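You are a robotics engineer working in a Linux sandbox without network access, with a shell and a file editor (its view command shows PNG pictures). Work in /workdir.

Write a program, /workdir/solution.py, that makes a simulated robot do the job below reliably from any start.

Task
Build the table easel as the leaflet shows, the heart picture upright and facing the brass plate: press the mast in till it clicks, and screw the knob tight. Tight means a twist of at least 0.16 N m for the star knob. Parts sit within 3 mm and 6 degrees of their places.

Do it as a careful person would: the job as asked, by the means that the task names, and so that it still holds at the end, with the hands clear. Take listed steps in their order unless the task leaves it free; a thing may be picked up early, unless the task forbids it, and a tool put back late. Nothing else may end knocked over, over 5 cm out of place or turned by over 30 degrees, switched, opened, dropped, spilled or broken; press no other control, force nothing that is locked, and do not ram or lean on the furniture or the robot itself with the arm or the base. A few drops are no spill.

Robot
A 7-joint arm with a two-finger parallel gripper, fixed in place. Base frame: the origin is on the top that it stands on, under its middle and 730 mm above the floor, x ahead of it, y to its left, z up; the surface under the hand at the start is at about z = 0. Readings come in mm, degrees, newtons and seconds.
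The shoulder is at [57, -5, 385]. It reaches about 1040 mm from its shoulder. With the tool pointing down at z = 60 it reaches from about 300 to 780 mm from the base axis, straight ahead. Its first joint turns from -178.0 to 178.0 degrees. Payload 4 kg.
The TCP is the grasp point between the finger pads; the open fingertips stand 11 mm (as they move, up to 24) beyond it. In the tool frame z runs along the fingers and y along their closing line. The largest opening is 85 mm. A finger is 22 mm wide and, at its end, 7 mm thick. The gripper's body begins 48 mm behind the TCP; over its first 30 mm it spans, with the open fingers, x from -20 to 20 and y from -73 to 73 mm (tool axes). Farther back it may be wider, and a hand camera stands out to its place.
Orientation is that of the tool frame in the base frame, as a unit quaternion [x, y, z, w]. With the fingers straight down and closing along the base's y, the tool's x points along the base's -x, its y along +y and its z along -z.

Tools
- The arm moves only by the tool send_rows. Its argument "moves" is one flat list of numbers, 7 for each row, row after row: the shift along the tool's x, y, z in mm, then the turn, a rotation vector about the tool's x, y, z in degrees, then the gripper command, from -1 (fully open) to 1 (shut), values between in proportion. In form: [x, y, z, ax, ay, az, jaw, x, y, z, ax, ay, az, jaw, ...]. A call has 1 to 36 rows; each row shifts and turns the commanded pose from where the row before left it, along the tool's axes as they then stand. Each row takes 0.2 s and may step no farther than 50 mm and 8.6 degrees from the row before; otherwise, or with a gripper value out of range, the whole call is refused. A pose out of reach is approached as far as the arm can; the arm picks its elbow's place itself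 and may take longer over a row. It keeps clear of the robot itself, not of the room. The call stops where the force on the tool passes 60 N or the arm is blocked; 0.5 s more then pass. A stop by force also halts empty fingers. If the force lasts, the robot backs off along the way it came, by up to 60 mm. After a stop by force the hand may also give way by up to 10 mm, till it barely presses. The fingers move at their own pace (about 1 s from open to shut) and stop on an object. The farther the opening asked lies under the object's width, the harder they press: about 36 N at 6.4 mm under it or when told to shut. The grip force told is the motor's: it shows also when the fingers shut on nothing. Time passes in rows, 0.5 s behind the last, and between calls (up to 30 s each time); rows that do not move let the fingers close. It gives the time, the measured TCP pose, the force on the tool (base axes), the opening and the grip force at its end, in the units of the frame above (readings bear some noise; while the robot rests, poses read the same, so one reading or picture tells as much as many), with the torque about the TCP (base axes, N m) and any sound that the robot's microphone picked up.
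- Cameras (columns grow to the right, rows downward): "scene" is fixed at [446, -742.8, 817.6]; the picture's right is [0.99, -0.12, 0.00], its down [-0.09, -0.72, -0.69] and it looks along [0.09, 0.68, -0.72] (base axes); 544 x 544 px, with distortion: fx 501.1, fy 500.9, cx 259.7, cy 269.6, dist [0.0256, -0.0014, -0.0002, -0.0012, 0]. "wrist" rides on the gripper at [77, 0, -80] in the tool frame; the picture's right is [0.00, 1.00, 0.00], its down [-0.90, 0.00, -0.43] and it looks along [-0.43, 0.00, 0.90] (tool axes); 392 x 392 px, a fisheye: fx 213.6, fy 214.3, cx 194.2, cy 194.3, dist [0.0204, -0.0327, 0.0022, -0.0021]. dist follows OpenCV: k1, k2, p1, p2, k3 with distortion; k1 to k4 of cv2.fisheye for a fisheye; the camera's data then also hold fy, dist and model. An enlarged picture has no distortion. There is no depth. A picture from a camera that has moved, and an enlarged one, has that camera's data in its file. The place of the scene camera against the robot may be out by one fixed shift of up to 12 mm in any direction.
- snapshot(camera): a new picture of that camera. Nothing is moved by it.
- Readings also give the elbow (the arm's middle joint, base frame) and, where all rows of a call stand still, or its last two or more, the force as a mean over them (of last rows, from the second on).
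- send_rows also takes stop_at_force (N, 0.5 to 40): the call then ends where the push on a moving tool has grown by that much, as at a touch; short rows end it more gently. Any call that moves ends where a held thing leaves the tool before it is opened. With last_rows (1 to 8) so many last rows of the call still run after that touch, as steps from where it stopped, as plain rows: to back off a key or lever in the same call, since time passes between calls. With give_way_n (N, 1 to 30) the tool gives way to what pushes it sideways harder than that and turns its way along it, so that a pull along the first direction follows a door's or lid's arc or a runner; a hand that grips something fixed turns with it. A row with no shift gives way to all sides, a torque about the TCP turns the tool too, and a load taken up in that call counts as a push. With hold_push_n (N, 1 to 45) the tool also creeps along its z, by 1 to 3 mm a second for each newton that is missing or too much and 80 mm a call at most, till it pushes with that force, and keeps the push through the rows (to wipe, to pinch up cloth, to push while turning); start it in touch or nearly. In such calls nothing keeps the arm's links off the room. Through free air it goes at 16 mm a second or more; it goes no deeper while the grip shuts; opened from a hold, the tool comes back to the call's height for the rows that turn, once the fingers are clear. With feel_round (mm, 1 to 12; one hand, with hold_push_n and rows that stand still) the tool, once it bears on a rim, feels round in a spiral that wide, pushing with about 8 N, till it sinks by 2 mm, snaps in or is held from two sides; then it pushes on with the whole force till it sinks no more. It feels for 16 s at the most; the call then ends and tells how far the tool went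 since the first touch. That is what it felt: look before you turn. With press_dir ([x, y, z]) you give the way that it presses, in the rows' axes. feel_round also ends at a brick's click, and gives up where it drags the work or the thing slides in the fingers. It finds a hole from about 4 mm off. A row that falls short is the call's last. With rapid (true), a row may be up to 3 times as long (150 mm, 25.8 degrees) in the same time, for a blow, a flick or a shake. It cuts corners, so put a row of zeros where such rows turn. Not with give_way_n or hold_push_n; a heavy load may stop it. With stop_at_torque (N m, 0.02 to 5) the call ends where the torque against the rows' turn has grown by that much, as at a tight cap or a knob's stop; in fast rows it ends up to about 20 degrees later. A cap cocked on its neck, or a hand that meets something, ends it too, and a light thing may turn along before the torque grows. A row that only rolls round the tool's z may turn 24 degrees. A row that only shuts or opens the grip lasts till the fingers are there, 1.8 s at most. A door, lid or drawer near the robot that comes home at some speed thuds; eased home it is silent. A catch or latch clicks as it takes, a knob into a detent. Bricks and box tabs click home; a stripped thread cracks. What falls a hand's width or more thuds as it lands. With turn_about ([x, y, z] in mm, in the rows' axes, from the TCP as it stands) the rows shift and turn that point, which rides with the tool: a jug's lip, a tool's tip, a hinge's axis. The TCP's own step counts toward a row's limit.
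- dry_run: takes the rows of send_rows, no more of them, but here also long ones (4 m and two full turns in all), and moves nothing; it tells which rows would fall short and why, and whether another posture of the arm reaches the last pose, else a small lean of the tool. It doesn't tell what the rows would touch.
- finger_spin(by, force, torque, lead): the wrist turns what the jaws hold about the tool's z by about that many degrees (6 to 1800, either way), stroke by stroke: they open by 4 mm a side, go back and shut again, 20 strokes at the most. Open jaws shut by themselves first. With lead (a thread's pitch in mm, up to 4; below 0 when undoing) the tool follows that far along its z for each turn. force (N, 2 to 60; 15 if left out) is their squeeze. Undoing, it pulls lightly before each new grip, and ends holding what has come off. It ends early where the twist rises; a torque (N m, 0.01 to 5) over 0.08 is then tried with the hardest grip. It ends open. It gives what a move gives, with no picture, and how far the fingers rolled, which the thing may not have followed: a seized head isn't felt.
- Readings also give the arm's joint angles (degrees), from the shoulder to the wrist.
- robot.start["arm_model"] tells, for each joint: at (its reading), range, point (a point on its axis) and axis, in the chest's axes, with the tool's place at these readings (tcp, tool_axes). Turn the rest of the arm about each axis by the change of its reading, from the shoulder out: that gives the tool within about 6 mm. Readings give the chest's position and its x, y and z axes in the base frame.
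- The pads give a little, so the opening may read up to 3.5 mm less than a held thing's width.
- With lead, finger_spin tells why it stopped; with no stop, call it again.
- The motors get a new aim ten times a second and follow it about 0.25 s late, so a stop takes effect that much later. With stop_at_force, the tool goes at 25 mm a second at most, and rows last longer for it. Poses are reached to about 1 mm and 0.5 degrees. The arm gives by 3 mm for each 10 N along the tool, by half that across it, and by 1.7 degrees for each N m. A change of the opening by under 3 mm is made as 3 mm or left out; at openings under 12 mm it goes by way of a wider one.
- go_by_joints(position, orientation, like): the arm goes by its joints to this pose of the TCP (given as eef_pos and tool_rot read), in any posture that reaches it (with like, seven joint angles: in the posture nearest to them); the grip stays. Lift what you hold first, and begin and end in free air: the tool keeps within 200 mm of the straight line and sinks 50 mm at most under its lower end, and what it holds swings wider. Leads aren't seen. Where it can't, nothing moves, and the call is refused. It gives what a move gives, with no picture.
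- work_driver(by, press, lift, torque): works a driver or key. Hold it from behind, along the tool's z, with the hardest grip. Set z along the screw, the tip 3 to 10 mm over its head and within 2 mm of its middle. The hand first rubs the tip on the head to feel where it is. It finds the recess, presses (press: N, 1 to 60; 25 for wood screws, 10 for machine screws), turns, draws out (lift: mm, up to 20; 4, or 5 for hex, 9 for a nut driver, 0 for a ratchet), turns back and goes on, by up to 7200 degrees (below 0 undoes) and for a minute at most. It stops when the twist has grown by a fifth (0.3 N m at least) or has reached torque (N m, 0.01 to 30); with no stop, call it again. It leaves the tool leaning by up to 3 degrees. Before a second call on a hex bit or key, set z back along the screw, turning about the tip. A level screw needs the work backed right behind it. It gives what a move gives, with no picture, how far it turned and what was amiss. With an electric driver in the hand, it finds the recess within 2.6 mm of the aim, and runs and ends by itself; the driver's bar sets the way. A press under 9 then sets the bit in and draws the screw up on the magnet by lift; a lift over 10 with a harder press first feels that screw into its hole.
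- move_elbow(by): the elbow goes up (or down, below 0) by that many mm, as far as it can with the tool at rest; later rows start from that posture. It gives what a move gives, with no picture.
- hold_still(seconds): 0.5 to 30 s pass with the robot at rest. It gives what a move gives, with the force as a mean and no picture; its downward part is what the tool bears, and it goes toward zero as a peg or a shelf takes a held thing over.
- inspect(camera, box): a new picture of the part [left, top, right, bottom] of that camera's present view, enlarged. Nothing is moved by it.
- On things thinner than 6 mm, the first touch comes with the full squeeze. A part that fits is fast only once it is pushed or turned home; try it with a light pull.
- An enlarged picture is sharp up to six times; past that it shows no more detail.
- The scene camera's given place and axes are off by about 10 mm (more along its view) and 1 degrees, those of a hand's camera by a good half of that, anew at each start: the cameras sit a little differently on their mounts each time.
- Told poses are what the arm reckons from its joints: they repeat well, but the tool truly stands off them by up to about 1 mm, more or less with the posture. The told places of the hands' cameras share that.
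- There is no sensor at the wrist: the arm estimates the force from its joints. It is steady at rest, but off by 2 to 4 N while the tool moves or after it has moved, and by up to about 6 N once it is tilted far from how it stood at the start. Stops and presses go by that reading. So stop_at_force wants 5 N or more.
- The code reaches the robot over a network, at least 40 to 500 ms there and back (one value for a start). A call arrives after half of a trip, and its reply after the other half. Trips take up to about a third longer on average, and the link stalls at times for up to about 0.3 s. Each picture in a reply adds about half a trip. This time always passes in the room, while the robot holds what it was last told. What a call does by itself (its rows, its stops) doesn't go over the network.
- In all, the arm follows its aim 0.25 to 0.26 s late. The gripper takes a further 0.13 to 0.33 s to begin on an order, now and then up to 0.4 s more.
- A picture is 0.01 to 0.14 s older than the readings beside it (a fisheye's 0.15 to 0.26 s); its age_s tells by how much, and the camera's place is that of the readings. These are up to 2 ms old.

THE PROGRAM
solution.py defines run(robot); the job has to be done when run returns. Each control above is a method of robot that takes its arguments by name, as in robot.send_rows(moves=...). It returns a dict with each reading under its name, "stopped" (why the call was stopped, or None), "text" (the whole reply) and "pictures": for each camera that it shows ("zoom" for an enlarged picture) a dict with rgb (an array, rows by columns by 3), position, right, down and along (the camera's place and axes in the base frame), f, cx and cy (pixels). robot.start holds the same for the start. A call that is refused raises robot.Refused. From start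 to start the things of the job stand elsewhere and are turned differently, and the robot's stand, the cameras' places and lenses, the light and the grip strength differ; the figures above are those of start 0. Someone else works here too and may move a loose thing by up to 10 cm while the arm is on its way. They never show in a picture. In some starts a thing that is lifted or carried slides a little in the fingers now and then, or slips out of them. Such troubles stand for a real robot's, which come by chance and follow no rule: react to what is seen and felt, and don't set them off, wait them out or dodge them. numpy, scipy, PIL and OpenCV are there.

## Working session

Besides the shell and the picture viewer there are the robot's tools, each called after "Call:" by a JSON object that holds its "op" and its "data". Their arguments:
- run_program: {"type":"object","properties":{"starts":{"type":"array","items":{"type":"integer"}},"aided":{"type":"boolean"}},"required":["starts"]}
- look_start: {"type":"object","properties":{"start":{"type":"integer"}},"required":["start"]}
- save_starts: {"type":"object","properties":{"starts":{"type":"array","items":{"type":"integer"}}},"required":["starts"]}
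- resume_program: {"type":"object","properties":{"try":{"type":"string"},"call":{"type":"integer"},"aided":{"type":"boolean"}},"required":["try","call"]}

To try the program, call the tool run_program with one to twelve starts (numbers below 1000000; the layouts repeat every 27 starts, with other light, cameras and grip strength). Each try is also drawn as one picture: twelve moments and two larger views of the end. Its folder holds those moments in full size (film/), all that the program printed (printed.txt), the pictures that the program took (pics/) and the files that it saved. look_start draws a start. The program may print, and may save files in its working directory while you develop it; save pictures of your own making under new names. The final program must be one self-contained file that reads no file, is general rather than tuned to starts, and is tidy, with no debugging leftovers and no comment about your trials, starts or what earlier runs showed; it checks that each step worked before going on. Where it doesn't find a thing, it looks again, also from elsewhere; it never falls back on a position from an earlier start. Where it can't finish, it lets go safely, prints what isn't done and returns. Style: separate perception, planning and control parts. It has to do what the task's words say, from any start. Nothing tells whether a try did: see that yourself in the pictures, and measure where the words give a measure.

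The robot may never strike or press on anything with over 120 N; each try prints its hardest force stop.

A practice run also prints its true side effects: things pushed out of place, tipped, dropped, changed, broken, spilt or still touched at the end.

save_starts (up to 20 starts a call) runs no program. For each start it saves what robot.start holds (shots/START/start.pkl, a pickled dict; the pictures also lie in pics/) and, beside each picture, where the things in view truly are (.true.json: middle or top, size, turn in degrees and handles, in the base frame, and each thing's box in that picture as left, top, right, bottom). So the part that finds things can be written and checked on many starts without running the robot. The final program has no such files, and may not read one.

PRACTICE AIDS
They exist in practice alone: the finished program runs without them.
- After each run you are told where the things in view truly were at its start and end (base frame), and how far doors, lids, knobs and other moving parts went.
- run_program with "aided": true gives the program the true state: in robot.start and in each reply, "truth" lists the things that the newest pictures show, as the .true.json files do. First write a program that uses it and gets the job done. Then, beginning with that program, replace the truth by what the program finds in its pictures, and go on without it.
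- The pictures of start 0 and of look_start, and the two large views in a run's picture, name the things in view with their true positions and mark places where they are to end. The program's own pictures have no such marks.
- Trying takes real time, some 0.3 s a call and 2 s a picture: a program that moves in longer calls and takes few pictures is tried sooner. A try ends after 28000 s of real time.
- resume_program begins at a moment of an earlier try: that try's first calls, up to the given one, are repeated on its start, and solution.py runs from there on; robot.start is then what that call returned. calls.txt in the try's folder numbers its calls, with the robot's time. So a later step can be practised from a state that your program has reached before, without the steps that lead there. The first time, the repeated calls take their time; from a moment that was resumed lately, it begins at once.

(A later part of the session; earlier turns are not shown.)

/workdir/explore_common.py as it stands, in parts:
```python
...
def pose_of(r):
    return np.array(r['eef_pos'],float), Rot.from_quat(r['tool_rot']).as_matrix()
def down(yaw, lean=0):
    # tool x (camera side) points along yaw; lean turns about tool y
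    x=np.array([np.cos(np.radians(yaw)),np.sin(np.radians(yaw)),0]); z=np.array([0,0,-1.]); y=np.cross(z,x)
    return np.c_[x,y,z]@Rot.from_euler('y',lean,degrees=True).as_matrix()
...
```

```bash
cd /workdir; d=$(ls -d runs/* | tail -1); echo $d; cat $d/printed.txt | cut -c1-900; cat $d/calls.txt | cut -c1-150; ls $d/pics | grep png | tr '\n' ' '
```

```text
runs/004_start0
['Refused', '__class__', '__delattr__', '__dict__', '__dir__', '__doc__', '__eq__', '__firstlineno__', '__format__', '__ge__', '__getattr__', '__getattribute__', '__getstate__', '__gt__', '__hash__', '__init__', '__init_subclass__', '__le__', '__lt__', '__module__', '__ne__', '__new__', '__reduce__', '__reduce_ex__', '__repr__', '__setattr__', '__sizeof__', '__static_attributes__', '__str__', '__subclasshook__', '__weakref__', '_answer', '_n', 'start']
DRY {'stopped': None, 'text': 'every row is in reach', 'every row is in reach': '', 'truth': [{'name': 'easel foot', 'centre': [472.0, -79.0, 26.0], 'size': [180.0, 120.0, 52.0], 'yaw': -122.0, 'tilt': 0, 'foot_top_z': [0.0, 52.0]}, {'name': 'easel ledge', 'centre': [200.0, -223.0, 18.0], 'size': [140.0, 53.0, 18.0], 'yaw': -166.0, 'tilt': 0, 'foot_top_z': [9.0, 27.0]}, {'name': 'heart picture', 'centre': [749.0, 106.0, 68.0], 'size': [117.0, 16.0, 117.0], 'yaw': 40.0, 'tilt': 0, 'foot_top_z': [9.0, 126.0]}, {'name': 'top holder', 'centre': [624.0, 92.0, 18.0], 'size': [56.0, 53.0, 18.0], 'yaw': 37.0, 'tilt': 0, 'foot_top_z': [9.0, 27.0]}, {'name': 'easel mast', 'centre': [333.0, -258.0, 95.0], 'size': [22.0, 14.0, 172.0], 'yaw': 55.0, 'tilt': 0, 'foot_top_z': [9.0, 181.0]}, {'name': 'star knob', 'centre': [296.0, -329.0, 20.0], 'size': [32.0, 32.0, 21.0], 'yaw': 1.0, 'tilt': 0, 'foot_to
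DRY {'stopped': None, 'text': 'would fall short: row 6, 7, 8, 9 (row 6: joint 7 at its end (1 is at the shoulder); short by 6.0 mm and 0.0 degrees; no clear posture reaches the last pose from here)', 'would fall short': 'row 6, 7, 8, 9 (row 6: joint 7 at its end (1 is at the shoulder); short by 6.0 mm and 0.0 degrees; no clear posture reaches the last pose from here)', 'truth': [{'name': 'easel foot', 'centre': [472.0, -79.0, 26.0], 'size': [180.0, 120.0, 52.0], 'yaw': -122.0, 'tilt': 0, 'foot_top_z': [0.0, 52.0]}, {'name': 'easel ledge', 'centre': [200.0, -223.0, 18.0], 'size': [140.0, 53.0, 18.0], 'yaw': -166.0, 'tilt': 0, 'foot_top_z': [9.0, 27.0]}, {'name': 'heart picture', 'centre': [749.0, 106.0, 68.0], 'size': [117.0, 16.0, 117.0], 'yaw': 40.0, 'tilt': 0, 'foot_top_z': [9.0, 126.0]}, {'name': 'top holder', 'centre': [624.0, 92.0, 18.0], 'size': [56.0, 53.0, 18.0], 'yaw': 37.0, 'ti
DRY {'stopped': None, 'text': 'would fall short: row 8, 9, 10 (row 8: joint 4 at its end (1 is at the shoulder); short by 29.0 mm and 0.0 degrees; no clear posture reaches the last pose from here; it does with the tool turned by [0.0, 15.0, 0.0] degrees about the base axes)', 'would fall short': 'row 8, 9, 10 (row 8: joint 4 at its end (1 is at the shoulder); short by 29.0 mm and 0.0 degrees; no clear posture reaches the last pose from here; it does with the tool turned by [0.0, 15.0, 0.0] degrees about the base axes)', 'truth': [{'name': 'easel foot', 'centre': [472.0, -79.0, 26.0], 'size': [180.0, 120.0, 52.0], 'yaw': -122.0, 'tilt': 0, 'foot_top_z': [0.0, 52.0]}, {'name': 'easel ledge', 'centre': [200.0, -223.0, 18.0], 'size': [140.0, 53.0, 18.0], 'yaw': -166.0, 'tilt': 0, 'foot_top_z': [9.0, 27.0]}, {'name': 'heart picture', 'centre': [749.0, 106.0, 68.0], 'size': [117.0, 16.0, 117.0
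DRY {'stopped': None, 'text': 'every row is in reach', 'every row is in reach': '', 'truth': [{'name': 'easel foot', 'centre': [472.0, -79.0, 26.0], 'size': [180.0, 120.0, 52.0], 'yaw': -122.0, 'tilt': 0, 'foot_top_z': [0.0, 52.0]}, {'name': 'easel ledge', 'centre': [200.0, -223.0, 18.0], 'size': [140.0, 53.0, 18.0], 'yaw': -166.0, 'tilt': 0, 'foot_top_z': [9.0, 27.0]}, {'name': 'heart picture', 'centre': [749.0, 106.0, 68.0], 'size': [117.0, 16.0, 117.0], 'yaw': 40.0, 'tilt': 0, 'foot_top_z': [9.0, 126.0]}, {'name': 'top holder', 'centre': [624.0, 92.0, 18.0], 'size': [56.0, 53.0, 18.0], 'yaw': 37.0, 'tilt': 0, 'foot_top_z': [9.0, 27.0]}, {'name': 'easel mast', 'centre': [333.0, -258.0, 95.0], 'size': [22.0, 14.0, 172.0], 'yaw': 55.0, 'tilt': 0, 'foot_top_z': [9.0, 181.0]}, {'name': 'star knob', 'centre': [296.0, -329.0, 20.0], 'size': [32.0, 32.0, 21.0], 'yaw': 1.0, 'tilt': 0, 'foot_to
DRY {'stopped': None, 'text': 'would fall short: row 1, 2 (row 1: joint 6, 7 at its end (1 is at the shoulder); short by 2.0 mm and 112.0 degrees; another posture of the arm reaches the last pose)', 'would fall short': 'row 1, 2 (row 1: joint 6, 7 at its end (1 is at the shoulder); short by 2.0 mm and 112.0 degrees; another posture of the arm reaches the last pose)', 'truth': [{'name': 'easel foot', 'centre': [472.0, -79.0, 26.0], 'size': [180.0, 120.0, 52.0], 'yaw': -122.0, 'tilt': 0, 'foot_top_z': [0.0, 52.0]}, {'name': 'easel ledge', 'centre': [200.0, -223.0, 18.0], 'size': [140.0, 53.0, 18.0], 'yaw': -166.0, 'tilt': 0, 'foot_top_z': [9.0, 27.0]}, {'name': 'heart picture', 'centre': [749.0, 106.0, 68.0], 'size': [117.0, 16.0, 117.0], 'yaw': 40.0, 'tilt': 0, 'foot_top_z': [9.0, 126.0]}, {'name': 'top holder', 'centre': [624.0, 92.0, 18.0], 'size': [56.0, 53.0, 18.0], 'yaw': 37.0, 'tilt
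clock: 2.8
eef_pos: [519.7, -79.8, 149.9]
tool_rot: [0.0, 1.0, 0.001, 0.0]
contact_force: [0.1, -0.1, -0.6]
torque: [0.01, 0.12, -0.08]
gripper_width: 85.1
grasp_force: 0.0
joint angles: [-40.0, 52.3, -50.2, 100.1, 49.7, 52.6, 148.2]
elbow: [308.1, -217.9, 646.1]
joints allow a turn about the tool's z of: [360.0, -40.0]
chest position: [0.0, 0.1, 384.5]
chest axes: [[1.0, 0.0, 0.0], [0.0, 1.0, 0.0], [0.0, 0.0, 1.0]]
dict_keys(['stopped', 'clock', 'eef_pos', 'tool_rot', 'contact_force', 'torque', 'gripper_width', 'grasp_force', 'joint angles', 'elbow', "joints allow a turn about the tool's z of", 'chest position', 'chest axes', 'truth', 'pictures']) []
SNAP taken ['stopped', 'text', 'taken', 'truth', 'pictures']
2.99 times; it has an f, cx and cy of its own ['stopped', 'text', '2.99 times; it has an f, cx and cy of its own', 'truth', 'pictures'] {'position': array([441.4, -79. , 230.9]), 'right': array([-8.e-04,  1.e+00,  7.e-04]), 'down': array([9.032e-01, 4.000e-04, 4.291e-01]), 'along': array([ 0.4291,  0.0011, -0.9032]), 'f': 639.6, 'cx': 194.6, 'cy': 395.3, 'age_s': 0.178, 'rgb': (392, 392, 3)}
0.43 times; it has an f, cx and cy of its own {'position': array([441.5, -79. , 231. ]), 'right': array([-7.e-04,  1.e+00,  6.e-04]), 'down': array([9.032e-01, 3.000e-04, 4.293e-01]), 'along': array([ 4.293e-01,  9.000e-04, -9.032e-01]), 'f': 91.4, 'cx': 195.8, 'cy': 195.8, 'age_s': 0.179, 'rgb': (392, 392, 3)}
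2.44 times; it has an f, cx and cy of its own {'position': array([441.5, -79. , 231. ]), 'right': array([-6.e-04,  1.e+00,  7.e-04]), 'down': array([9.032e-01, 2.000e-04, 4.292e-01]), 'along': array([ 0.4292,  0.001 , -0.9032]), 'f': 520.6, 'cx': -147.6, 'cy': -90.6, 'age_s': 0.176, 'rgb': (392, 392, 3)}
5.4 [519.6, -79.4, 149.8] [0.0, 1.0, 0.0, 0.0] [0.9, 0.0, -1.0]
6.4 [519.6, -79.4, 149.8] [0.0, 1.0, 0.0, 0.0] [1.1, 0.2, -1.0]
7.4 [519.6, -79.4, 149.8] [0.0, 1.0, 0.0, 0.0] [1.2, 0.1, -1.1]
8.4 [519.6, -79.4, 149.8] [0.0, 1.0, 0.0, 0.0] [0.9, 0.2, -1.0]
9.4 [519.6, -79.4, 149.8] [0.0, 1.0, 0.0, 0.0] [1.1, 0.0, -0.8]
10.3 [519.6, -79.4, 149.8] [0.0, 1.0, 0.0, 0.0] [1.0, 0.0, -0.9]
11.3 [518.7, -79.3, 150.0] [0.0, 1.0, 0.0, 0.0] [1.0, 1.0, -1.2]
12.2 [518.7, -79.2, 149.9] [0.0, 1.0, 0.0, 0.0] [0.9, 1.0, -1.3]
13.8 -0.5 64.3 0.0
15.4 0 42.4 0.0
17.0 0.5 21.1 0.0
18.4 1 0.0 27.1
GO clock: 22.1
eef_pos: [471.7, -120.3, 199.8]
tool_rot: [0.706, 0.708, -0.001, -0.001]
contact_force: [2.5, 0.8, -0.2]
torque: [-0.22, 0.23, -0.01]
gripper_width: 0.0
grasp_force: 26.9
joint angles: [-22.0, 31.9, -8.1, 106.5, 6.4, 42.1, 100.5]
elbow: [263.2, -88.0, 742.8]
chest position: [0.0, 0.1, 384.5]
chest axes: [[1.0, 0.0, 0.0], [0.0, 1.0, 0.0], [0.0, 0.0, 1.0]]
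HOLD clock: 23.4
eef_pos: [471.6, -120.2, 199.5]
tool_rot: [0.706, 0.708, -0.001, 0.0]
contact_force: [2.6, 0.7, -0.3]
mean force: [2.42, 0.61, -0.23]
torque: [-0.21, 0.25, -0.01]
gripper_width: 0.0
grasp_force: 26.5
joint angles: [-22.1, 31.9, -8.1, 106.5, 6.5, 42.1, 100.5]
elbow: [264.1, -88.0, 742.0]
chest position: [0.0, 0.1, 384.5]
chest axes: [[1.0, 0.0, 0.0], [0.0, 1.0, 0.0], [0.0, 0.0, 1.0]]
ELB clock: 24.4
eef_pos: [471.6, -120.2, 199.6]
tool_rot: [0.706, 0.708, -0.001, 0.0]
contact_force: [2.6, 0.6, -0.4]
torque: [-0.2, 0.25, -0.01]
gripper_width: 0.0
grasp_force: 26.5
joint angles: [-22.1, 31.9, -8.1, 106.5, 6.5, 42.1, 100.5]
elbow: [263.0, -88.1, 742.0]
out of reach, approached as far as the arm can: row 1
chest position: [0.0, 0.1, 384.5]
chest axes: [[1.0, 0.0, 0.0], [0.0, 1.0, 0.0], [0.0, 0.0, 1.0]]
SPIN clock: 26.7
eef_pos: [471.6, -120.3, 199.6]
tool_rot: [0.706, 0.708, -0.001, 0.0]
contact_force: [2.2, 0.4, -0.3]
mean force: [2.4, 0.62, -0.21]
torque: [-0.18, 0.2, -0.02]
gripper_width: 0.0
grasp_force: 26.1
joint angles: [-22.1, 31.9, -8.1, 106.5, 6.5, 42.1, 100.5]
elbow: [263.0, -88.1, 742.0]
chest position: [0.0, 0.1, 384.5]
chest axes: [[1.0, 0.0, 0.0], [0.0, 1.0, 0.0], [0.0, 0.0, 1.0]]
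fingers rolled: 0.0
strokes: 0
stopped: the jaws are shut, and hold nothing ['stopped', 'text', 'clock', 'eef_pos', 'tool_rot', 'contact_force', 'mean force', 'torque', 'gripper_width', 'grasp_force', 'joint angles', 'elbow', 'chest position', 'chest axes', 'fingers rolled', 'strokes', 'truth', 'pictures']
38.83682632446289
1 0.1 s dry_run
2 0.4 s dry_run
3 0.7 s dry_run
4 0.9 s dry_run
5 1.2 s dry_run
6 2.8 s send_rows
7 3.1 s snapshot
8 3.5 s inspect
9 3.9 s inspect
10 4.3 s inspect
11 5.4 s send_rows
12 6.4 s send_rows
13 7.4 s send_rows
14 8.4 s send_rows
15 9.4 s send_rows
16 10.3 s send_rows
17 11.3 s send_rows
18 12.2 s send_rows
19 13.8 s send_rows
20 15.4 s send_rows
21 17.0 s send_rows
22 18.4 s send_rows
23 18.7 s inspect
24 22.1 s go_by_joints
25 23.4 s hold_still
26 24.4 s move_elbow
27 26.7 s finger_spin
000_scene.png 000_wrist.png 007_wrist.png 008_zoom.png 009_zoom.png 010_zoom.png 026_zoom.png 
```

```bash
cd /workdir; d=$(ls -d runs/* | tail -1); cat > mont.py <<'EOF'
import sys,cv2,numpy as np
def mont(files,out,cols=4,size=None):
    ims=[cv2.imread(f) if isinstance(f,str) else f for f in files]
    s=size or max(i.shape[0] for i in ims)
    o=[]
    for f,i in zip(files,ims):
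        k=s/max(i.shape[:2]); i=cv2.resize(i,None,fx=k,fy=k,interpolation=cv2.INTER_AREA if k<1 else cv2.INTER_CUBIC)
        b=np.zeros((s,s,3),np.uint8); b[:i.shape[0],:i.shape[1]]=i[:s,:s]
        if isinstance(f,str): cv2.putText(b,f.split('/')[-1][:-4],(3,14),0,0.45,(0,255,255),1)
        o.append(b)
    while len(o)%cols: o.append(np.zeros_like(o[0]))
    cv2.imwrite(out,np.vstack([np.hstack(o[r:r+cols]) for r in range(0,len(o),cols)]))
if __name__=='__main__':
    mont(sys.argv[4:],sys.argv[1],int(sys.argv[2]),int(sys.argv[3]) or None)
EOF
python3 mont.py v/a.png 3 0 $d/pics/0{07_wrist,08_zoom,09_zoom,10_zoom,26_zoom}.png $d/pics/000_wrist.png; cat $d/pics/008_zoom.json; ls $d/pics
```

```text
{"position": [441.4, -79.0, 230.9], "right": [-0.0008, 1.0, 0.0007], "down": [0.9032, 0.0004, 0.4291], "along": [0.4291, 0.0011, -0.9032], "f": 639.6, "cx": 194.6, "cy": 395.3, "age_s": 0.178}000_scene.json
000_scene.png
000_wrist.json
000_wrist.png
007_wrist.json
007_wrist.png
008_zoom.json
008_zoom.png
009_zoom.json
009_zoom.png
010_zoom.json
010_zoom.png
026_zoom.json
026_zoom.png
```

View /workdir/v/a.png

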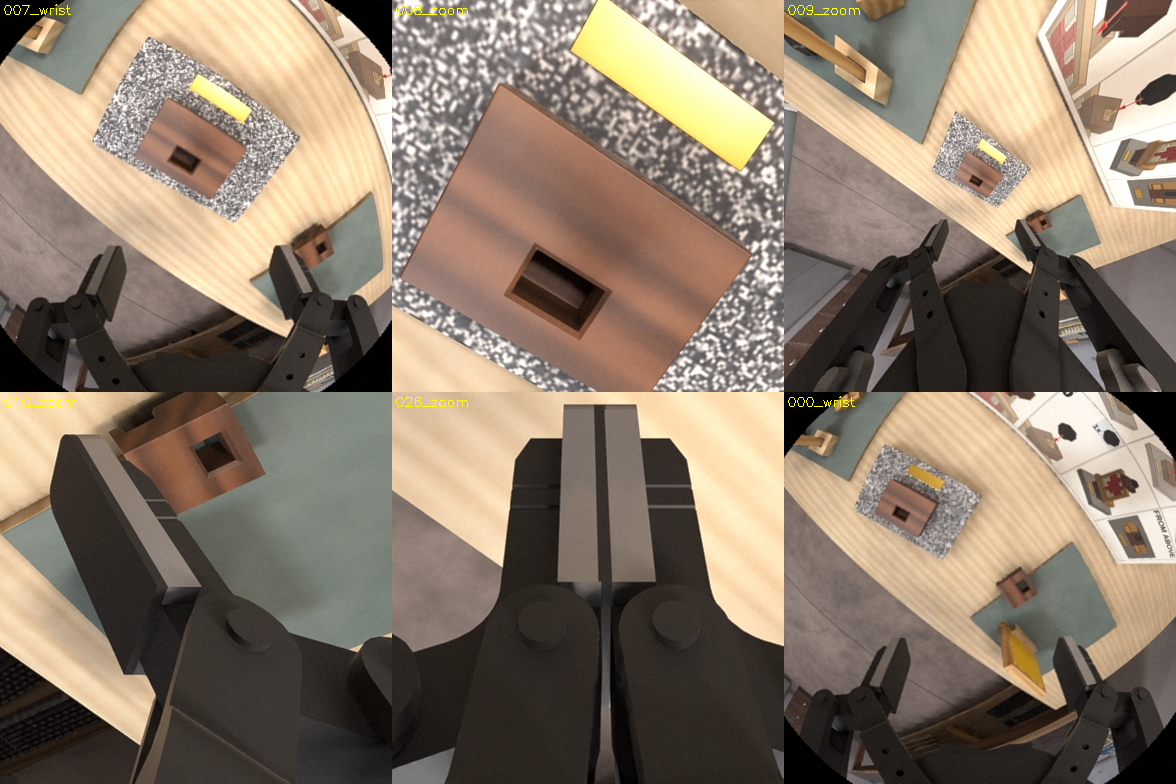

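```bash
cd /workdir; cat explore_common.py > solution.py; cat >> solution.py <<'EOF'
def sz(robot,pt,half):
    c=robot.start['pictures']['scene']
    d=np.array([c['right'],c['down'],c['along']])@(np.array(pt)-c['position'])
    u=c['cx']+c['f']*d[0]/d[2]; v=c['cy']+c['f']*d[1]/d[2]; h=c['f']*half/d[2]
    b=[int(round(np.clip(x,0,544))) for x in (u-h,v-h,u+h,v+h)]
    return robot.inspect(camera='scene',box=b)
def run(robot):
    c=robot.start['pictures']['scene']
    P=np.array([560,-130,190.])
    v=P-c['position']; az=np.degrees(np.arctan2(v[1],v[0])); el=np.degrees(np.arctan2(-v[2]-90,np.hypot(v[0],v[1])))
    log=[]
    for yaw,jaw in [(az-90,-1),(az-90,1),(az,-1),(az,0.2),(az,1),(az-180,-1)]:
        R=down(yaw)
        ax=np.cross([0,0,1],v); ax/=np.linalg.norm(ax)
        R=Rot.from_rotvec(ax*np.radians(el)).as_matrix()@R
        r=robot.go_by_joints(position=list(P),orientation=[float(x) for x in Rot.from_matrix(R).as_quat()])
        r=robot.send_rows(moves=[0,0,0,0,0,0,jaw])
        print(r['eef_pos'],r['tool_rot'],r['joint angles'],r['gripper_width'])
        z=sz(robot,P-R[:,2]*95,135)
        log.append((pose_of(r),z['pictures']['zoom']))
    pickle.dump(log,open('hand.pkl','wb'))
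EOF
```

```text
(no output)
```

Call:
{"op": "run_program", "data": {"starts": [11], "aided": true}}

```text
start 11: the program ran to its end; ended at 33 s after 18 calls; force stops 0; side effects: none; picture: runs/005_start11/film.png
truly, at the start (base frame, mm): easel foot middle [576.0, 127.0, 26.0], turned -145.0 degrees; easel ledge middle [291.0, -17.0, 18.0], turned -96.0 degrees; heart picture middle [822.0, 214.0, 68.0], turned 43.0 degrees; top holder middle [635.0, 330.0, 15.0], turned -135.0 degrees; easel mast middle [414.0, -97.0, 95.0], turned 42.0 degrees; star knob middle [337.0, -175.0, 20.0], turned 77.0 degrees; mast board middle [342.0, -62.0, 17.0], turned 42.0 degrees
truly, at the end (base frame, mm): easel foot middle [576.0, 127.0, 26.0], turned -145.0 degrees; easel ledge middle [291.0, -17.0, 18.0], turned -96.0 degrees; heart picture middle [822.0, 214.0, 68.0], turned 43.0 degrees; top holder middle [635.0, 330.0, 15.0], turned -135.0 degrees; easel mast middle [414.0, -97.0, 95.0], turned 42.0 degrees; star knob middle [337.0, -175.0, 20.0], turned 77.0 degrees; mast board middle [342.0, -62.0, 17.0], turned 42.0 degrees
[559.8, -130.3, 189.8] [0.975, -0.188, -0.023, 0.119] [-22.1, 46.8, -26.9, 85.5, 37.3, 62.1, -40.9] 85.1
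[559.8, -130.3, 189.6] [0.975, -0.188, -0.023, 0.119] [-22.1, 46.8, -26.9, 85.5, 37.3, 62.0, -40.9] 0.0
[560.1, -130.1, 190.6] [0.824, 0.554, -0.101, 0.067] [-22.7, 47.1, -28.0, 85.1, 37.9, 62.8, 48.6] 85.1
[560.1, -130.1, 190.5] [0.824, 0.554, -0.101, 0.067] [-22.7, 47.1, -28.0, 85.2, 37.9, 62.8, 48.6] 34.6
[560.1, -130.1, 190.5] [0.824, 0.554, -0.101, 0.067] [-22.7, 47.1, -28.0, 85.2, 37.9, 62.8, 48.6] 0.0
[559.8, -129.9, 189.9] [-0.554, 0.824, -0.065, -0.099] [22.5, 53.2, 54.6, 87.5, -31.8, 60.2, -76.7] 85.1
```

```bash
cd /workdir; d=$(ls -d runs/* | tail -1); ls $d; cat > hand_view.py <<'EOF'
import pickle,sys,glob,cv2,numpy as np
from mont import mont
log=pickle.load(open(glob.glob(sys.argv[1]+'/**/hand.pkl',recursive=True)[0],'rb'))
out=[]
for i,((p,R),c) in enumerate(log):
    ax=0 if i<2 else 1
    u,v=np.meshgrid(np.arange(-130,130,.45),np.arange(-220,40,.45))
    P=p+u[...,None]*R[:,ax]+v[...,None]*R[:,2]
    d=(P-c['position'])@np.array([c['right'],c['down'],c['along']]).T
    im=cv2.remap(c['rgb'][:,:,::-1],(c['cx']+c['f']*d[...,0]/d[...,2]).astype('f4'),(c['cy']+c['f']*d[...,1]/d[...,2]).astype('f4'),1)
    im=(255*(im/255.)**.6).astype('u1')
    for k in range(-120,130,20):
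        x=int((k+130)/.45); cv2.line(im,(x,0),(x,600),(0,255,0) if k==0 else (255,160,0),1) if k%40==0 else None; cv2.putText(im,str(k),(x-10,570),0,.35,(0,0,255))
    for k in range(-200,40,20):
        y=int((k+220)/.45); cv2.line(im,(0,y),(600,y),(0,255,0) if k==0 else (255,160,0),1) if k%40==0 else None; cv2.putText(im,str(k),(0,y+3),0,.35,(0,0,255))
    out.append(im)
mont(out,'v/a.png',3)
EOF
python3 hand_view.py $d
```

```text
calls.txt
film
film.png
hand.pkl
pics
printed.txt
solution.py
```

View /workdir/v/a.png

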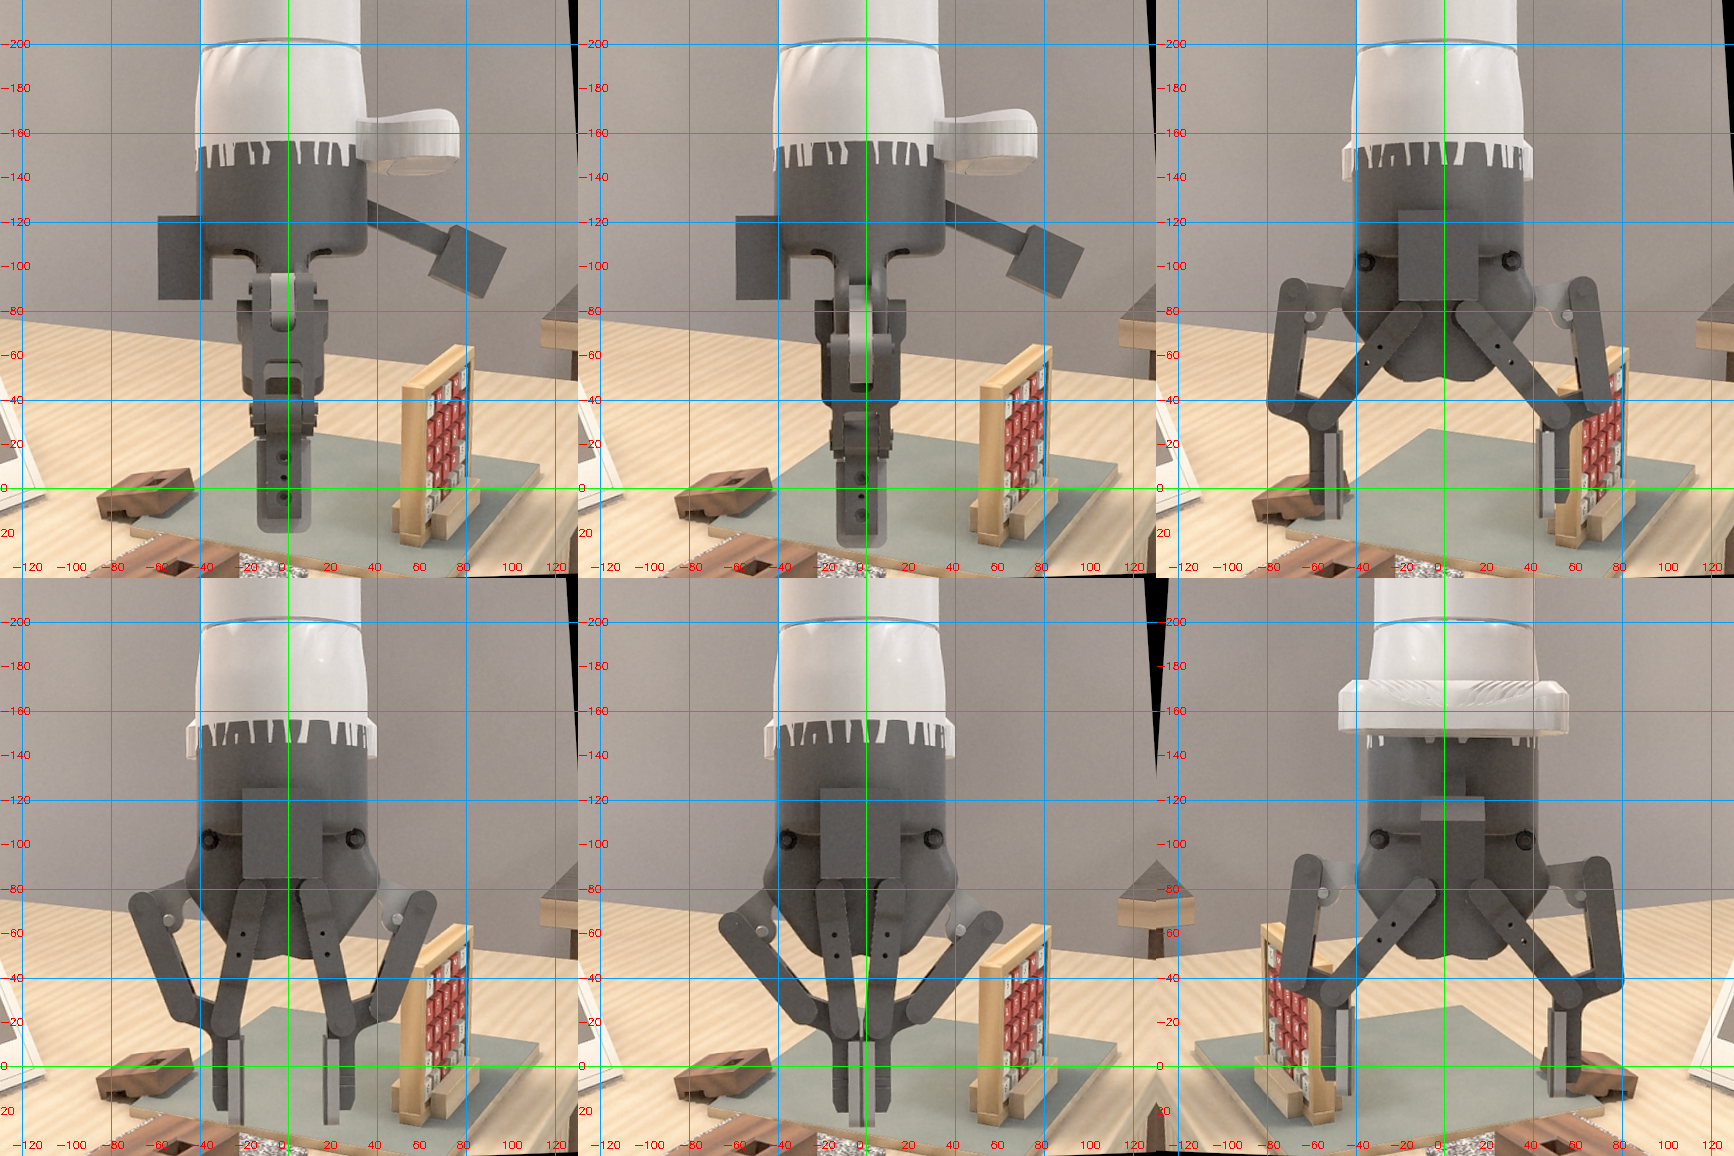

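```bash
mkdir -p /workdir/src; cd /workdir; cat > src/a_base.py <<'EOF'
"""Builds the table easel: mast, ledge, heart picture, top holder and star knob, in this order.

Lengths are in mm and angles in degrees; poses are 4 x 4 matrices in the base frame.
"""
import itertools

import cv2
import numpy as np
from scipy.spatial.transform import Rotation

# ======================================================================================
# Geometry
# ======================================================================================

X, Y, Z = np.eye(3)


def unit(v):
    v = np.asarray(v, float)
    return v / np.maximum(np.linalg.norm(v, axis=-1, keepdims=True), 1e-12)


def pose(rotation=np.eye(3), position=(0, 0, 0)):
    rotation, position = np.asarray(rotation, float), np.asarray(position, float)
    out = np.zeros(np.broadcast_shapes(rotation.shape[:-2], position.shape[:-1]) + (4, 4))
    out[..., :3, :3], out[..., :3, 3], out[..., 3, 3] = rotation, position, 1
    return out


def shift(x=0.0, y=0.0, z=0.0):
    return pose(position=(x, y, z))


def turn(axis, degrees):
    vectors = np.multiply.outer(np.asarray(degrees, float), axis)
    return pose(Rotation.from_rotvec(vectors, degrees=True).as_matrix())


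def from_vector(v):
    """The pose for a shift and a rotation vector."""
    v = np.asarray(v, float)
    return pose(Rotation.from_rotvec(v[..., 3:], degrees=True).as_matrix(), v[..., :3])


def to_vector(t):
    return np.concatenate([t[..., :3, 3], Rotation.from_matrix(t[..., :3, :3]).as_rotvec(degrees=True)], -1)


def inverse(t):
    back = np.swapaxes(t[..., :3, :3], -1, -2)
    return pose(back, -(back @ t[..., :3, 3:])[..., 0])


def apply(t, points):
    """Carries points by one pose, or by each of a stack of poses."""
    points = np.asarray(points, float)
    if points.ndim == 1:
        return t[..., :3, :3] @ points + t[..., :3, 3]
    return points @ np.swapaxes(t[..., :3, :3], -1, -2) + t[..., None, :3, 3]


def gap(a, b):
    """The distance and the angle between two poses."""
    v = to_vector(inverse(a) @ b)
    return np.linalg.norm(v[..., :3], axis=-1), np.linalg.norm(v[..., 3:], axis=-1)


def angle(a, b):
    return np.degrees(np.arccos(np.clip(np.sum(unit(a) * unit(b), -1), -1, 1)))


def heading(degrees):
    return np.array([np.cos(np.radians(degrees)), np.sin(np.radians(degrees)), 0.0])


def azimuth(v):
    return np.degrees(np.arctan2(v[..., 1], v[..., 0]))


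def frame(z, y, origin=(0, 0, 0)):
    """The pose with this z axis and, as nearly as can be, this y axis."""
    z = unit(z)
    x = unit(np.cross(y, z))
    return pose(np.stack([x, np.cross(z, x), z], -1), origin)


def between(a, b, parts):
    """Poses on the straight way from a to b."""
    parts = np.asarray(parts, float)[:, None]
    return a @ from_vector(parts * to_vector(inverse(a) @ b))
EOF
cat > src/d_arm.py <<'EOF'


class Arm:
    """Forward and inverse kinematics, from the model that the robot gives of itself."""

    def __init__(self, start):
        model, chest = start["arm_model"], np.array(start["chest position"])
        self.points, self.axes = np.array(model["point"]) + chest, unit(model["axis"])
        self.tool = pose(Rotation.from_matrix(np.array(model["tool_axes"]).T).as_matrix(), model["tcp"] + chest)
        self.limits = np.array(model["range"])
        points, axes, self.tool = (v[0] for v in self.chain(-np.array([model["at"]])))
        self.points, self.axes = points, axes
        self.upper, self.fore = np.diff(points[[1, 3, 5], 2])
        self.wrist = self.tool[2, 3] - points[5, 2]
        self.shoulder = np.array([*points[0, :2], points[1, 2]])

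    def chain(self, q):
        """Each joint's point and axis, and the tool's pose, for a stack of postures."""
        t, points, axes = np.tile(np.eye(4), (len(q), 1, 1)), [], []
        for point, axis, value in zip(self.points, self.axes, q.T):
            points.append(apply(t, point))
            axes.append(t[:, :3, :3] @ axis)
            step = turn(axis, value)
            step[:, :3, 3] = point - step[:, :3, :3] @ point
            t = t @ step
        return np.stack(points, 1), np.stack(axes, 1), t @ self.tool

    def guess(self, tools):
        """Postures with the elbow up, for an arm without sideways offsets."""
        reach = tools[:, :3, 3] - self.wrist * tools[:, :3, 2] - self.shoulder
        cosine = (np.sum(reach ** 2, 1) - self.upper ** 2 - self.fore ** 2) / (2 * self.upper * self.fore)
        elbow = np.arccos(np.clip(cosine, -0.9, 0.99))
        pitch = np.arctan2(np.hypot(reach[:, 0], reach[:, 1]), reach[:, 2])
        pitch -= np.arctan2(self.fore * np.sin(elbow), self.upper + self.fore * np.cos(elbow))
        q = np.zeros((len(tools), 7))
        q[:, 0], q[:, 1], q[:, 3] = azimuth(reach), np.degrees(pitch), np.degrees(elbow)
        m = inverse(turn(Z, q[:, 0]) @ turn(Y, q[:, 1] + q[:, 3])) @ tools @ inverse(self.tool)
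        q[:, 4] = -np.degrees(np.arctan2(m[:, 1, 2], m[:, 0, 2]))
        q[:, 5] = np.degrees(np.arccos(np.clip(m[:, 2, 2], -1, 1)))
        q[:, 6] = -np.degrees(np.arctan2(m[:, 2, 1], -m[:, 2, 0]))
        return q

    def solve(self, tools, swivel=0.0):
        """Postures for a stack of tool poses, and how many degrees each has to spare (below 0: none)."""
        q = self.guess(tools)
        q[:, 2] = swivel
        free = [0, 1, 3, 4, 5, 6]
        for _ in range(8):
            points, axes, now = self.chain(q)
            error = np.c_[tools[:, :3, 3] - now[:, :3, 3], 5 * to_vector(tools @ inverse(now))[:, 3:]]
            slope = np.concatenate([np.radians(np.cross(axes, now[:, None, :3, 3] - points)), 5 * axes], 2)[:, free]
            step = np.linalg.solve(slope @ slope.swapaxes(1, 2) + 0.01 * np.eye(6), slope @ error[..., None])[..., 0]
            q[:, free] += step / np.maximum(1, np.abs(step).max(1, keepdims=True) / 25)
        q = (q + 180) % 360 - 180
        spare = np.minimum(q - self.limits[:, 0], self.limits[:, 1] - q).min(1)
        spare = np.minimum(spare, np.minimum(q[:, 3] - 14, q[:, 5] - 8))
        return q, np.where(np.linalg.norm(error, axis=1) < 1, spare, -99)
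EOF
cat src/a_base.py src/d_arm.py > t.py; cat >> t.py <<'EOF'
import pickle,time
for s in (0,5,9):
    st=pickle.load(open(f'shots/{s}/start.pkl','rb'))
    a=Arm(st)
    np.set_printoptions(precision=2,suppress=True,linewidth=150)
    if s==0: print(a.points,a.axes,a.tool,a.upper,a.fore,a.wrist)
    q=np.array([[-22.0, 31.9, -8.1, 106.5, 6.4, 42.1, 100.5],[-22.1, 46.8, -26.9, 85.5, 37.3, 62.1, -40.9],[22.5, 53.2, 54.6, 87.5, -31.8, 60.2, -76.7]])
    T=a.chain(q)[2]; print(T[:,:3,3])
    print(a.guess(T)); print(a.solve(T)); print(a.solve(T,q[:,2]))
    c=st['pictures']['wrist']; tool=pose(Rotation.from_quat(st['tool_rot']).as_matrix(),st['eef_pos'])
    print(to_vector(inverse(tool)@pose(np.c_[c['right'],c['down'],c['along']],c['position'])))
t=time.time(); a.solve(np.tile(T,(300,1,1))); print(time.time()-t)
t=time.time(); a.solve(T); print(time.time()-t)
EOF
python3 t.py
```

```text
[[  60.      0.1   256.2 ]
 [  60.     -5.32  384.5 ]
 [  59.98  -11.65  594.85]
 [  59.96   -5.33  805.23]
 [  59.92    1.04 1013.68]
 [  59.89    1.26 1119.58]
 [  59.9     1.4  1287.08]] [[ 0.  0.  1.]
 [-0.  1.  0.]
 [-0.  0. -1.]
 [-0.  1.  0.]
 [-0.  0. -1.]
 [-0.  1.  0.]
 [-0.  0. -1.]] [[  -1.      0.      0.     59.94]
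 [  -0.     -1.     -0.      1.36]
 [   0.     -0.      1.   1429.08]
 [   0.      0.      0.      1.  ]] 420.73432860230264 314.3461789563735 309.49999311457645
[[ 471.83 -119.34  199.73]
 [ 559.38 -130.53  189.55]
 [ 559.88 -130.03  189.94]]
[[ -16.16   31.45    0.    106.72    0.03   41.91  106.29]
 [  -6.63   43.37    0.     86.26   16.46   55.29  -25.24]
 [  -6.81   43.33    0.     86.13   15.96   55.33 -115.04]]
(array([[ -16.34,   31.45,    0.  ,  106.73,    0.03,   41.88,  106.47],
       [  -6.77,   43.38,    0.  ,   86.24,   16.47,   55.27,  -25.1 ],
       [  -6.96,   43.34,    0.  ,   86.11,   15.97,   55.31, -114.89]]), array([33.88, 47.27, 47.31]))
(array([[-22. ,  31.9,  -8.1, 106.5,   6.4,  42.1, 100.5],
       [-22.1,  46.8, -26.9,  85.5,  37.3,  62.1, -40.9],
       [ 22.5,  53.2,  54.6,  87.5, -31.8,  60.2, -76.7]]), array([34.1, 54.1, 52.2]))
[ 78.4    0.4  -81.4  -19.97 -19.88  88.35]
[[ 471.77 -119.34  199.95]
 [ 559.34 -130.49  189.76]
 [ 559.85 -129.98  190.2 ]]
[[ -16.16   31.45    0.    106.74    0.02   41.9   106.29]
 [  -6.62   43.36    0.     86.29   16.47   55.27  -25.26]
 [  -6.8    43.32    0.     86.14   15.97   55.34 -115.05]]
(array([[ -16.34,   31.45,    0.  ,  106.73,    0.03,   41.88,  106.47],
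       [  -6.77,   43.38,    0.  ,   86.24,   16.47,   55.27,  -25.11],
       [  -6.96,   43.33,    0.  ,   86.11,   15.96,   55.32, -114.88]]), array([33.88, 47.27, 47.32]))
(array([[-22. ,  31.9,  -8.1, 106.5,   6.4,  42.1, 100.5],
       [-22.1,  46.8, -26.9,  85.5,  37.3,  62.1, -40.9],
       [ 22.5,  53.2,  54.6,  87.5, -31.8,  60.2, -76.7]]), array([34.1, 54.1, 52.2]))
[ 76.14  -1.   -81.55 -19.97 -19.8   88.47]
[[ 471.85 -119.41  199.92]
 [ 559.58 -130.67  189.71]
 [ 559.96 -130.31  190.04]]
[[ -16.15   31.45    0.    106.73    0.02   41.88  106.29]
 [  -6.63   43.39    0.     86.23   16.45   55.3   -25.22]
 [  -6.82   43.35    0.     86.12   15.95   55.31 -115.01]]
(array([[ -16.34,   31.45,    0.  ,  106.73,    0.03,   41.88,  106.47],
       [  -6.77,   43.38,    0.  ,   86.24,   16.47,   55.27,  -25.1 ],
       [  -6.96,   43.34,    0.  ,   86.12,   15.97,   55.3 , -114.89]]), array([33.88, 47.27, 47.3 ]))
(array([[-22. ,  31.9,  -8.1, 106.5,   6.4,  42.1, 100.5],
       [-22.1,  46.8, -26.9,  85.5,  37.3,  62.1, -40.9],
       [ 22.5,  53.2,  54.6,  87.5, -31.8,  60.2, -76.7]]), array([34.1, 54.1, 52.2]))
[ 77.6    1.3  -81.3  -19.96 -19.93  88.33]
0.023654699325561523
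0.002257108688354492
```

```bash
cd /workdir; cat > dev_motion.py <<'EOF'

import pickle
def fingertip(opening): return 24 - 57.15 + np.sqrt(57.15**2 - (opening/2 - 5.6)**2)
def skin(box, spacing):
    lo,hi=np.array(box[::2],float),np.array(box[1::2],float)
    g=np.stack(np.meshgrid(*[np.linspace(a,b,int(np.ceil((b-a)/spacing))+1) for a,b in zip(lo,hi)]),-1).reshape(-1,3)
    return g[((g==lo)|(g==hi)).any(1)]
def hand_points(w):
    tip,i=fingertip(w),w/2
    f=np.vstack([skin(b,12) for b in [(-11,11,i,i+14,tip-38,tip),(-19,19,0,75,-95,tip-42)]])
    return np.vstack([f,f*[1,-1,1]]+[skin(b,15) for b in [(-57,-32,-18,18,-125,-86),(62,100,-15,15,-121,-87),(34,81,-48,48,-173,-142),(-42,42,-42,42,-350,-100)]])
class Dev:
    def __init__(s,robot):
        s.robot=robot; s.arm=Arm(robot.start); s.r=robot.start; s.log=[]
        c=robot.start['pictures']['wrist']
        s.mount=inverse(s.tool())@pose(np.c_[c['right'],c['down'],c['along']],c['position']); s.cam=c
        s.things={}; s.note(robot.start); s.hand=hand_points(85)
    def note(s,r):
        for t in r.get('truth',[]): s.things[t['name']]=t
    def tool(s): return pose(Rotation.from_quat(s.r['tool_rot']).as_matrix(),s.r['eef_pos'])
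    def q(s): return np.array(s.r['joint angles'])
    def clear(s,T):
        P=apply(T,s.hand).reshape(-1,3); d=P[:,2].min()-9
        bs=[(t['centre'],t['yaw'],t['size']) for t in s.things.values()]+[((0,0,130),0,(330,330,260))]
        for c,y,sz in bs:
            L=np.abs(apply(inverse(shift(*c)@turn(Z,y)),P))-np.array(sz)/2
            d=min(d,np.linalg.norm(np.maximum(L,0),axis=1).min())
        return d
    def leg(s,a,b):
        return s.clear(s.arm.chain(a+(b-a)*np.linspace(0,1,int(np.abs(b-a).max()/3)+2)[1:,None])[2])>8
    def ups(s,q):
        T=s.arm.chain(q[None])[2][0]; out=[q]
        for h in (60,140,220):
            for pull in (0,.5):
                v=T[:2,3]-[60,0]; v=v/np.linalg.norm(v)*(480-np.linalg.norm(v))*pull
                u,sp=s.arm.solve((shift(*v,h)@T)[None],q[2])
                if sp[0]>2: out.append(u[0])
        return out
    def go(s,T):
        for sw in (0,20,-20):
            q,sp=s.arm.solve(T[None],sw); q=q[0]
            if sp[0]>3: break
        else: return False
        if s.clear(T[None])<12: return False
        q0=s.q()
        P=sorted(itertools.product(s.ups(q0),s.ups(q)),key=lambda p:sum(np.linalg.norm(x) for x in (p[0]-q0,p[1]-p[0],q-p[1])))
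        for a,b in P:
            if s.leg(q0,a) and s.leg(a,b) and s.leg(b,q): break
        else: return False
        for w in [x for x in (a,b) if x is not q0 and x is not q]+[q]:
            W=T if w is q else s.arm.chain(w[None])[2][0]
            try: s.r=s.robot.go_by_joints(position=W[:3,3].tolist(),orientation=Rotation.from_matrix(W[:3,:3]).as_quat().tolist(),like=w.tolist())
            except s.robot.Refused as e: print('refused',e); return False
        s.r=s.robot.hold_still(seconds=0.5)
        return True
    def viewpose(s,pt,az,el,D,roll=0):
        d=heading(az)*np.cos(np.radians(el))+Z*np.sin(np.radians(el))
        z=-d; x=np.cross(Z,heading(az))*-1; C=frame(z,np.cross(z,x),np.array(pt)+d*D)@turn(Z,roll)
        T=C@inverse(s.mount)
        return T
    def zoom(s,pt,half,tag=''):
        c=s.cam; d=apply(inverse(s.tool()@s.mount),np.array(pt,float))
        th=np.arctan2(np.hypot(d[0],d[1]),d[2]); n=np.hypot(d[0],d[1])+1e-9
        u=c['cx']+c['f']*th*d[0]/n; v=c['cy']+c['fy']*th*d[1]/n
        h=max(33,c['f']*np.arctan(half/np.linalg.norm(d)))
        z=s.robot.inspect(camera='wrist',box=[int(round(np.clip(x,0,392))) for x in (u-h,v-h,u+h,v+h)])
        s.note(z); s.log.append((tag,z['pictures']['zoom'],s.tool(),s.r['gripper_width'],s.q())); return z
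    def save(s): pickle.dump((s.log,s.things,s.mount),open('views.pkl','wb'))
EOF
cat src/a_base.py src/d_arm.py dev_motion.py > solution.py; cat >> solution.py <<'EOF'
def run(robot):
    d=Dev(robot)
    print(d.viewpose([0,0,0],0,64.5,200).round(2))
    for name,z,half,D,views in [
        ('easel foot',45,62,210,[(a,e) for a,e in [(0,64),(60,45),(120,80),(150,50),(-150,60),(-100,80),(-60,40),(-20,90)]]),
        ('easel ledge',22,80,210,[(a,e) for a,e in [(0,85),(60,64),(120,80),(-150,60),(-100,45),(-60,64),(-120,85)]]),
        ('easel mast',172,25,190,[(0,64),(90,45),(-100,40),(-40,25),(160,30)]),
        ('star knob',20,26,170,[(-30,85),(-60,50),(-100,30),(-130,22),(-160,64)]),
        ('top holder',18,45,190,[(0,64),(-50,35),(-100,85),(-143,35),(130,64),(-160,60)]),
        ('heart picture',75,90,260,[(-50,50),(-100,40),(-140,64),(130,50),(-20,85),(170,45)])]:
        c=list(d.things[name]['centre'][:2])+[z]
        for az,el in views:
            ok=d.go(d.viewpose(c,az,el,D))
            print(name,az,el,ok,d.r['joint angles'],d.r['contact_force'],d.r['torque'])
            if ok:
                d.zoom(c,half,name)
                if name=='easel foot' and el in (45,60,40,90): d.zoom(c[:2]+[25],115,name)
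                if name=='easel mast' and el<50: d.zoom(c[:2]+[25],50,'stand')
    d.save()
EOF
```

```text
(no output)
```

Call:
{"op": "run_program", "data": {"starts": [0], "aided": true}}

```text
start 0: the program ran to its end; ended at 234 s after 96 calls; force stops 0; side effects: none; picture: runs/006_start0/film.png
truly, at the start (base frame, mm): easel foot middle [472.0, -79.0, 26.0], turned -122.0 degrees; easel ledge middle [200.0, -223.0, 18.0], turned -166.0 degrees; heart picture middle [749.0, 106.0, 68.0], turned 40.0 degrees; top holder middle [624.0, 92.0, 18.0], turned 37.0 degrees; easel mast middle [333.0, -258.0, 95.0], turned 55.0 degrees; star knob middle [296.0, -329.0, 20.0], turned 1.0 degrees; easel leaflet middle [360.0, 219.0, 133.0], turned 45.0 degrees; picture board middle [712.0, 180.0, 15.0], turned 40.0 degrees
truly, at the end (base frame, mm): easel foot middle [472.0, -79.0, 26.0], turned -122.0 degrees; easel ledge middle [200.0, -223.0, 18.0], turned -166.0 degrees; heart picture middle [749.0, 106.0, 68.0], turned 40.0 degrees; top holder middle [624.0, 92.0, 18.0], turned 37.0 degrees; easel mast middle [333.0, -258.0, 95.0], turned 55.0 degrees; star knob middle [296.0, -329.0, 20.0], turned 1.0 degrees; picture board middle [712.0, 180.0, 15.0], turned 40.0 degrees; easel leaflet middle [360.0, 219.0, 133.0], turned 45.0 degrees
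-60 64 True [-58.6, 30.6, -0.4, 137.4, 0.9, 12.6, -2.7] [0.1, -2.3, 0.8] [0.25, 0.01, -0.02]
easel ledge -120 85 False [-58.6, 30.6, -0.4, 137.4, 0.9, 12.6, -2.7] [0.1, -2.3, 0.8] [0.25, 0.01, -0.02]
easel mast 0 64 True [-42.9, 20.1, -0.2, 111.3, 0.7, 48.9, 42.1] [1.5, 1.1, -1.8] [-0.09, 0.2, 0.13]
easel mast 90 45 True [-26.1, 14.1, -2.2, 127.3, 33.4, 35.1, 86.9] [1.1, -1.4, -0.4] [0.2, 0.33, -0.16]
easel mast -100 40 True [-59.2, 35.1, 1.7, 93.2, -17.2, 71.9, -30.8] [0.7, 1.0, 1.1] [-0.04, 0.21, 0.02]
easel mast -40 25 True [-42.0, 56.5, 0.2, 59.8, 1.3, 103.3, 1.9] [0.6, -1.7, 1.5] [-0.02, 0.15, 0.14]
easel mast 160 30 False [-42.0, 56.5, 0.2, 59.8, 1.3, 103.3, 1.9] [0.6, -1.7, 1.5] [-0.02, 0.15, 0.14]
star knob -30 85 False [-42.0, 56.5, 0.2, 59.8, 1.3, 103.3, 1.9] [0.6, -1.7, 1.5] [-0.02, 0.15, 0.14]
star knob -60 50 True [-55.1, 50.4, 0.8, 96.3, -2.4, 48.1, -2.3] [0.8, -2.1, -0.4] [0.46, 0.23, -0.01]
star knob -100 30 True [-69.1, 62.5, 1.3, 77.9, -18.7, 71.6, -18.8] [0.9, 0.4, -1.0] [-0.02, 0.07, 0.09]
star knob -130 22 True [-81.6, 62.7, 0.8, 87.6, -34.0, 65.8, -23.5] [2.7, -2.4, 1.5] [0.21, 0.4, 0.27]
star knob -160 64 True [-54.3, 43.1, 0.0, 114.6, -1.2, 22.3, -104.7] [0.1, -1.3, 0.4] [0.22, 0.08, -0.13]
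top holder 0 64 True [8.8, 54.9, -0.5, 76.8, 0.3, 49.0, -9.5] [-0.5, -0.7, 0.2] [0.2, -0.06, 0.1]
top holder -50 35 False [8.8, 54.9, -0.5, 76.8, 0.3, 49.0, -9.5] [-0.5, -0.7, 0.2] [0.2, -0.06, 0.1]
top holder -100 85 True [21.8, 62.8, 1.9, 62.8, 17.5, 66.0, -129.4] [-2.0, -0.3, -1.0] [0.08, -0.2, 0.05]
top holder -143 35 True [-3.3, 48.2, 1.2, 114.9, -107.3, 20.7, -35.0] [-0.4, 0.7, -0.5] [0.1, -0.15, -0.01]
top holder 130 64 True [10.0, 53.7, 0.4, 79.7, 0.2, 46.4, 119.8] [0.2, -1.5, -0.7] [0.25, 0.03, -0.1]
top holder -160 60 True [9.4, 50.9, 1.5, 87.2, -3.1, 37.4, -166.3] [0.3, -0.5, -0.6] [0.1, 0.08, -0.08]
heart picture -50 50 False [9.4, 50.9, 1.5, 87.2, -3.1, 37.4, -166.3] [0.3, -0.5, -0.6] [0.1, 0.08, -0.08]
heart picture -100 40 True [-9.8, 60.4, 0.5, 50.2, -26.5, 71.4, -81.1] [0.5, 1.9, -1.6] [-0.12, 0.22, -0.09]
heart picture -140 64 True [7.8, 58.3, 2.7, 44.2, -2.8, 77.1, -145.7] [-1.1, 1.2, -0.8] [-0.18, -0.12, -0.09]
heart picture 130 50 True [19.3, 54.1, -2.0, 57.7, 17.1, 64.2, 102.3] [0.3, -1.6, -0.8] [0.23, -0.02, 0.05]
heart picture -20 85 True [15.2, 47.5, 0.7, 70.7, 15.4, 46.1, -44.0] [0.8, 0.3, -0.8] [-0.06, 0.07, 0.04]
heart picture 170 45 True [14.7, 41.7, -0.6, 87.7, 15.4, 33.5, 143.3] [2.1, -1.2, 0.7] [0.24, 0.36, -0.12]
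```

```bash
cd /workdir; d=$(ls -d runs/* | tail -1); echo $d; python3 mont.py v/a.png 9 200 $d/pics/*zoom.png
```

```text
runs/006_start0
```

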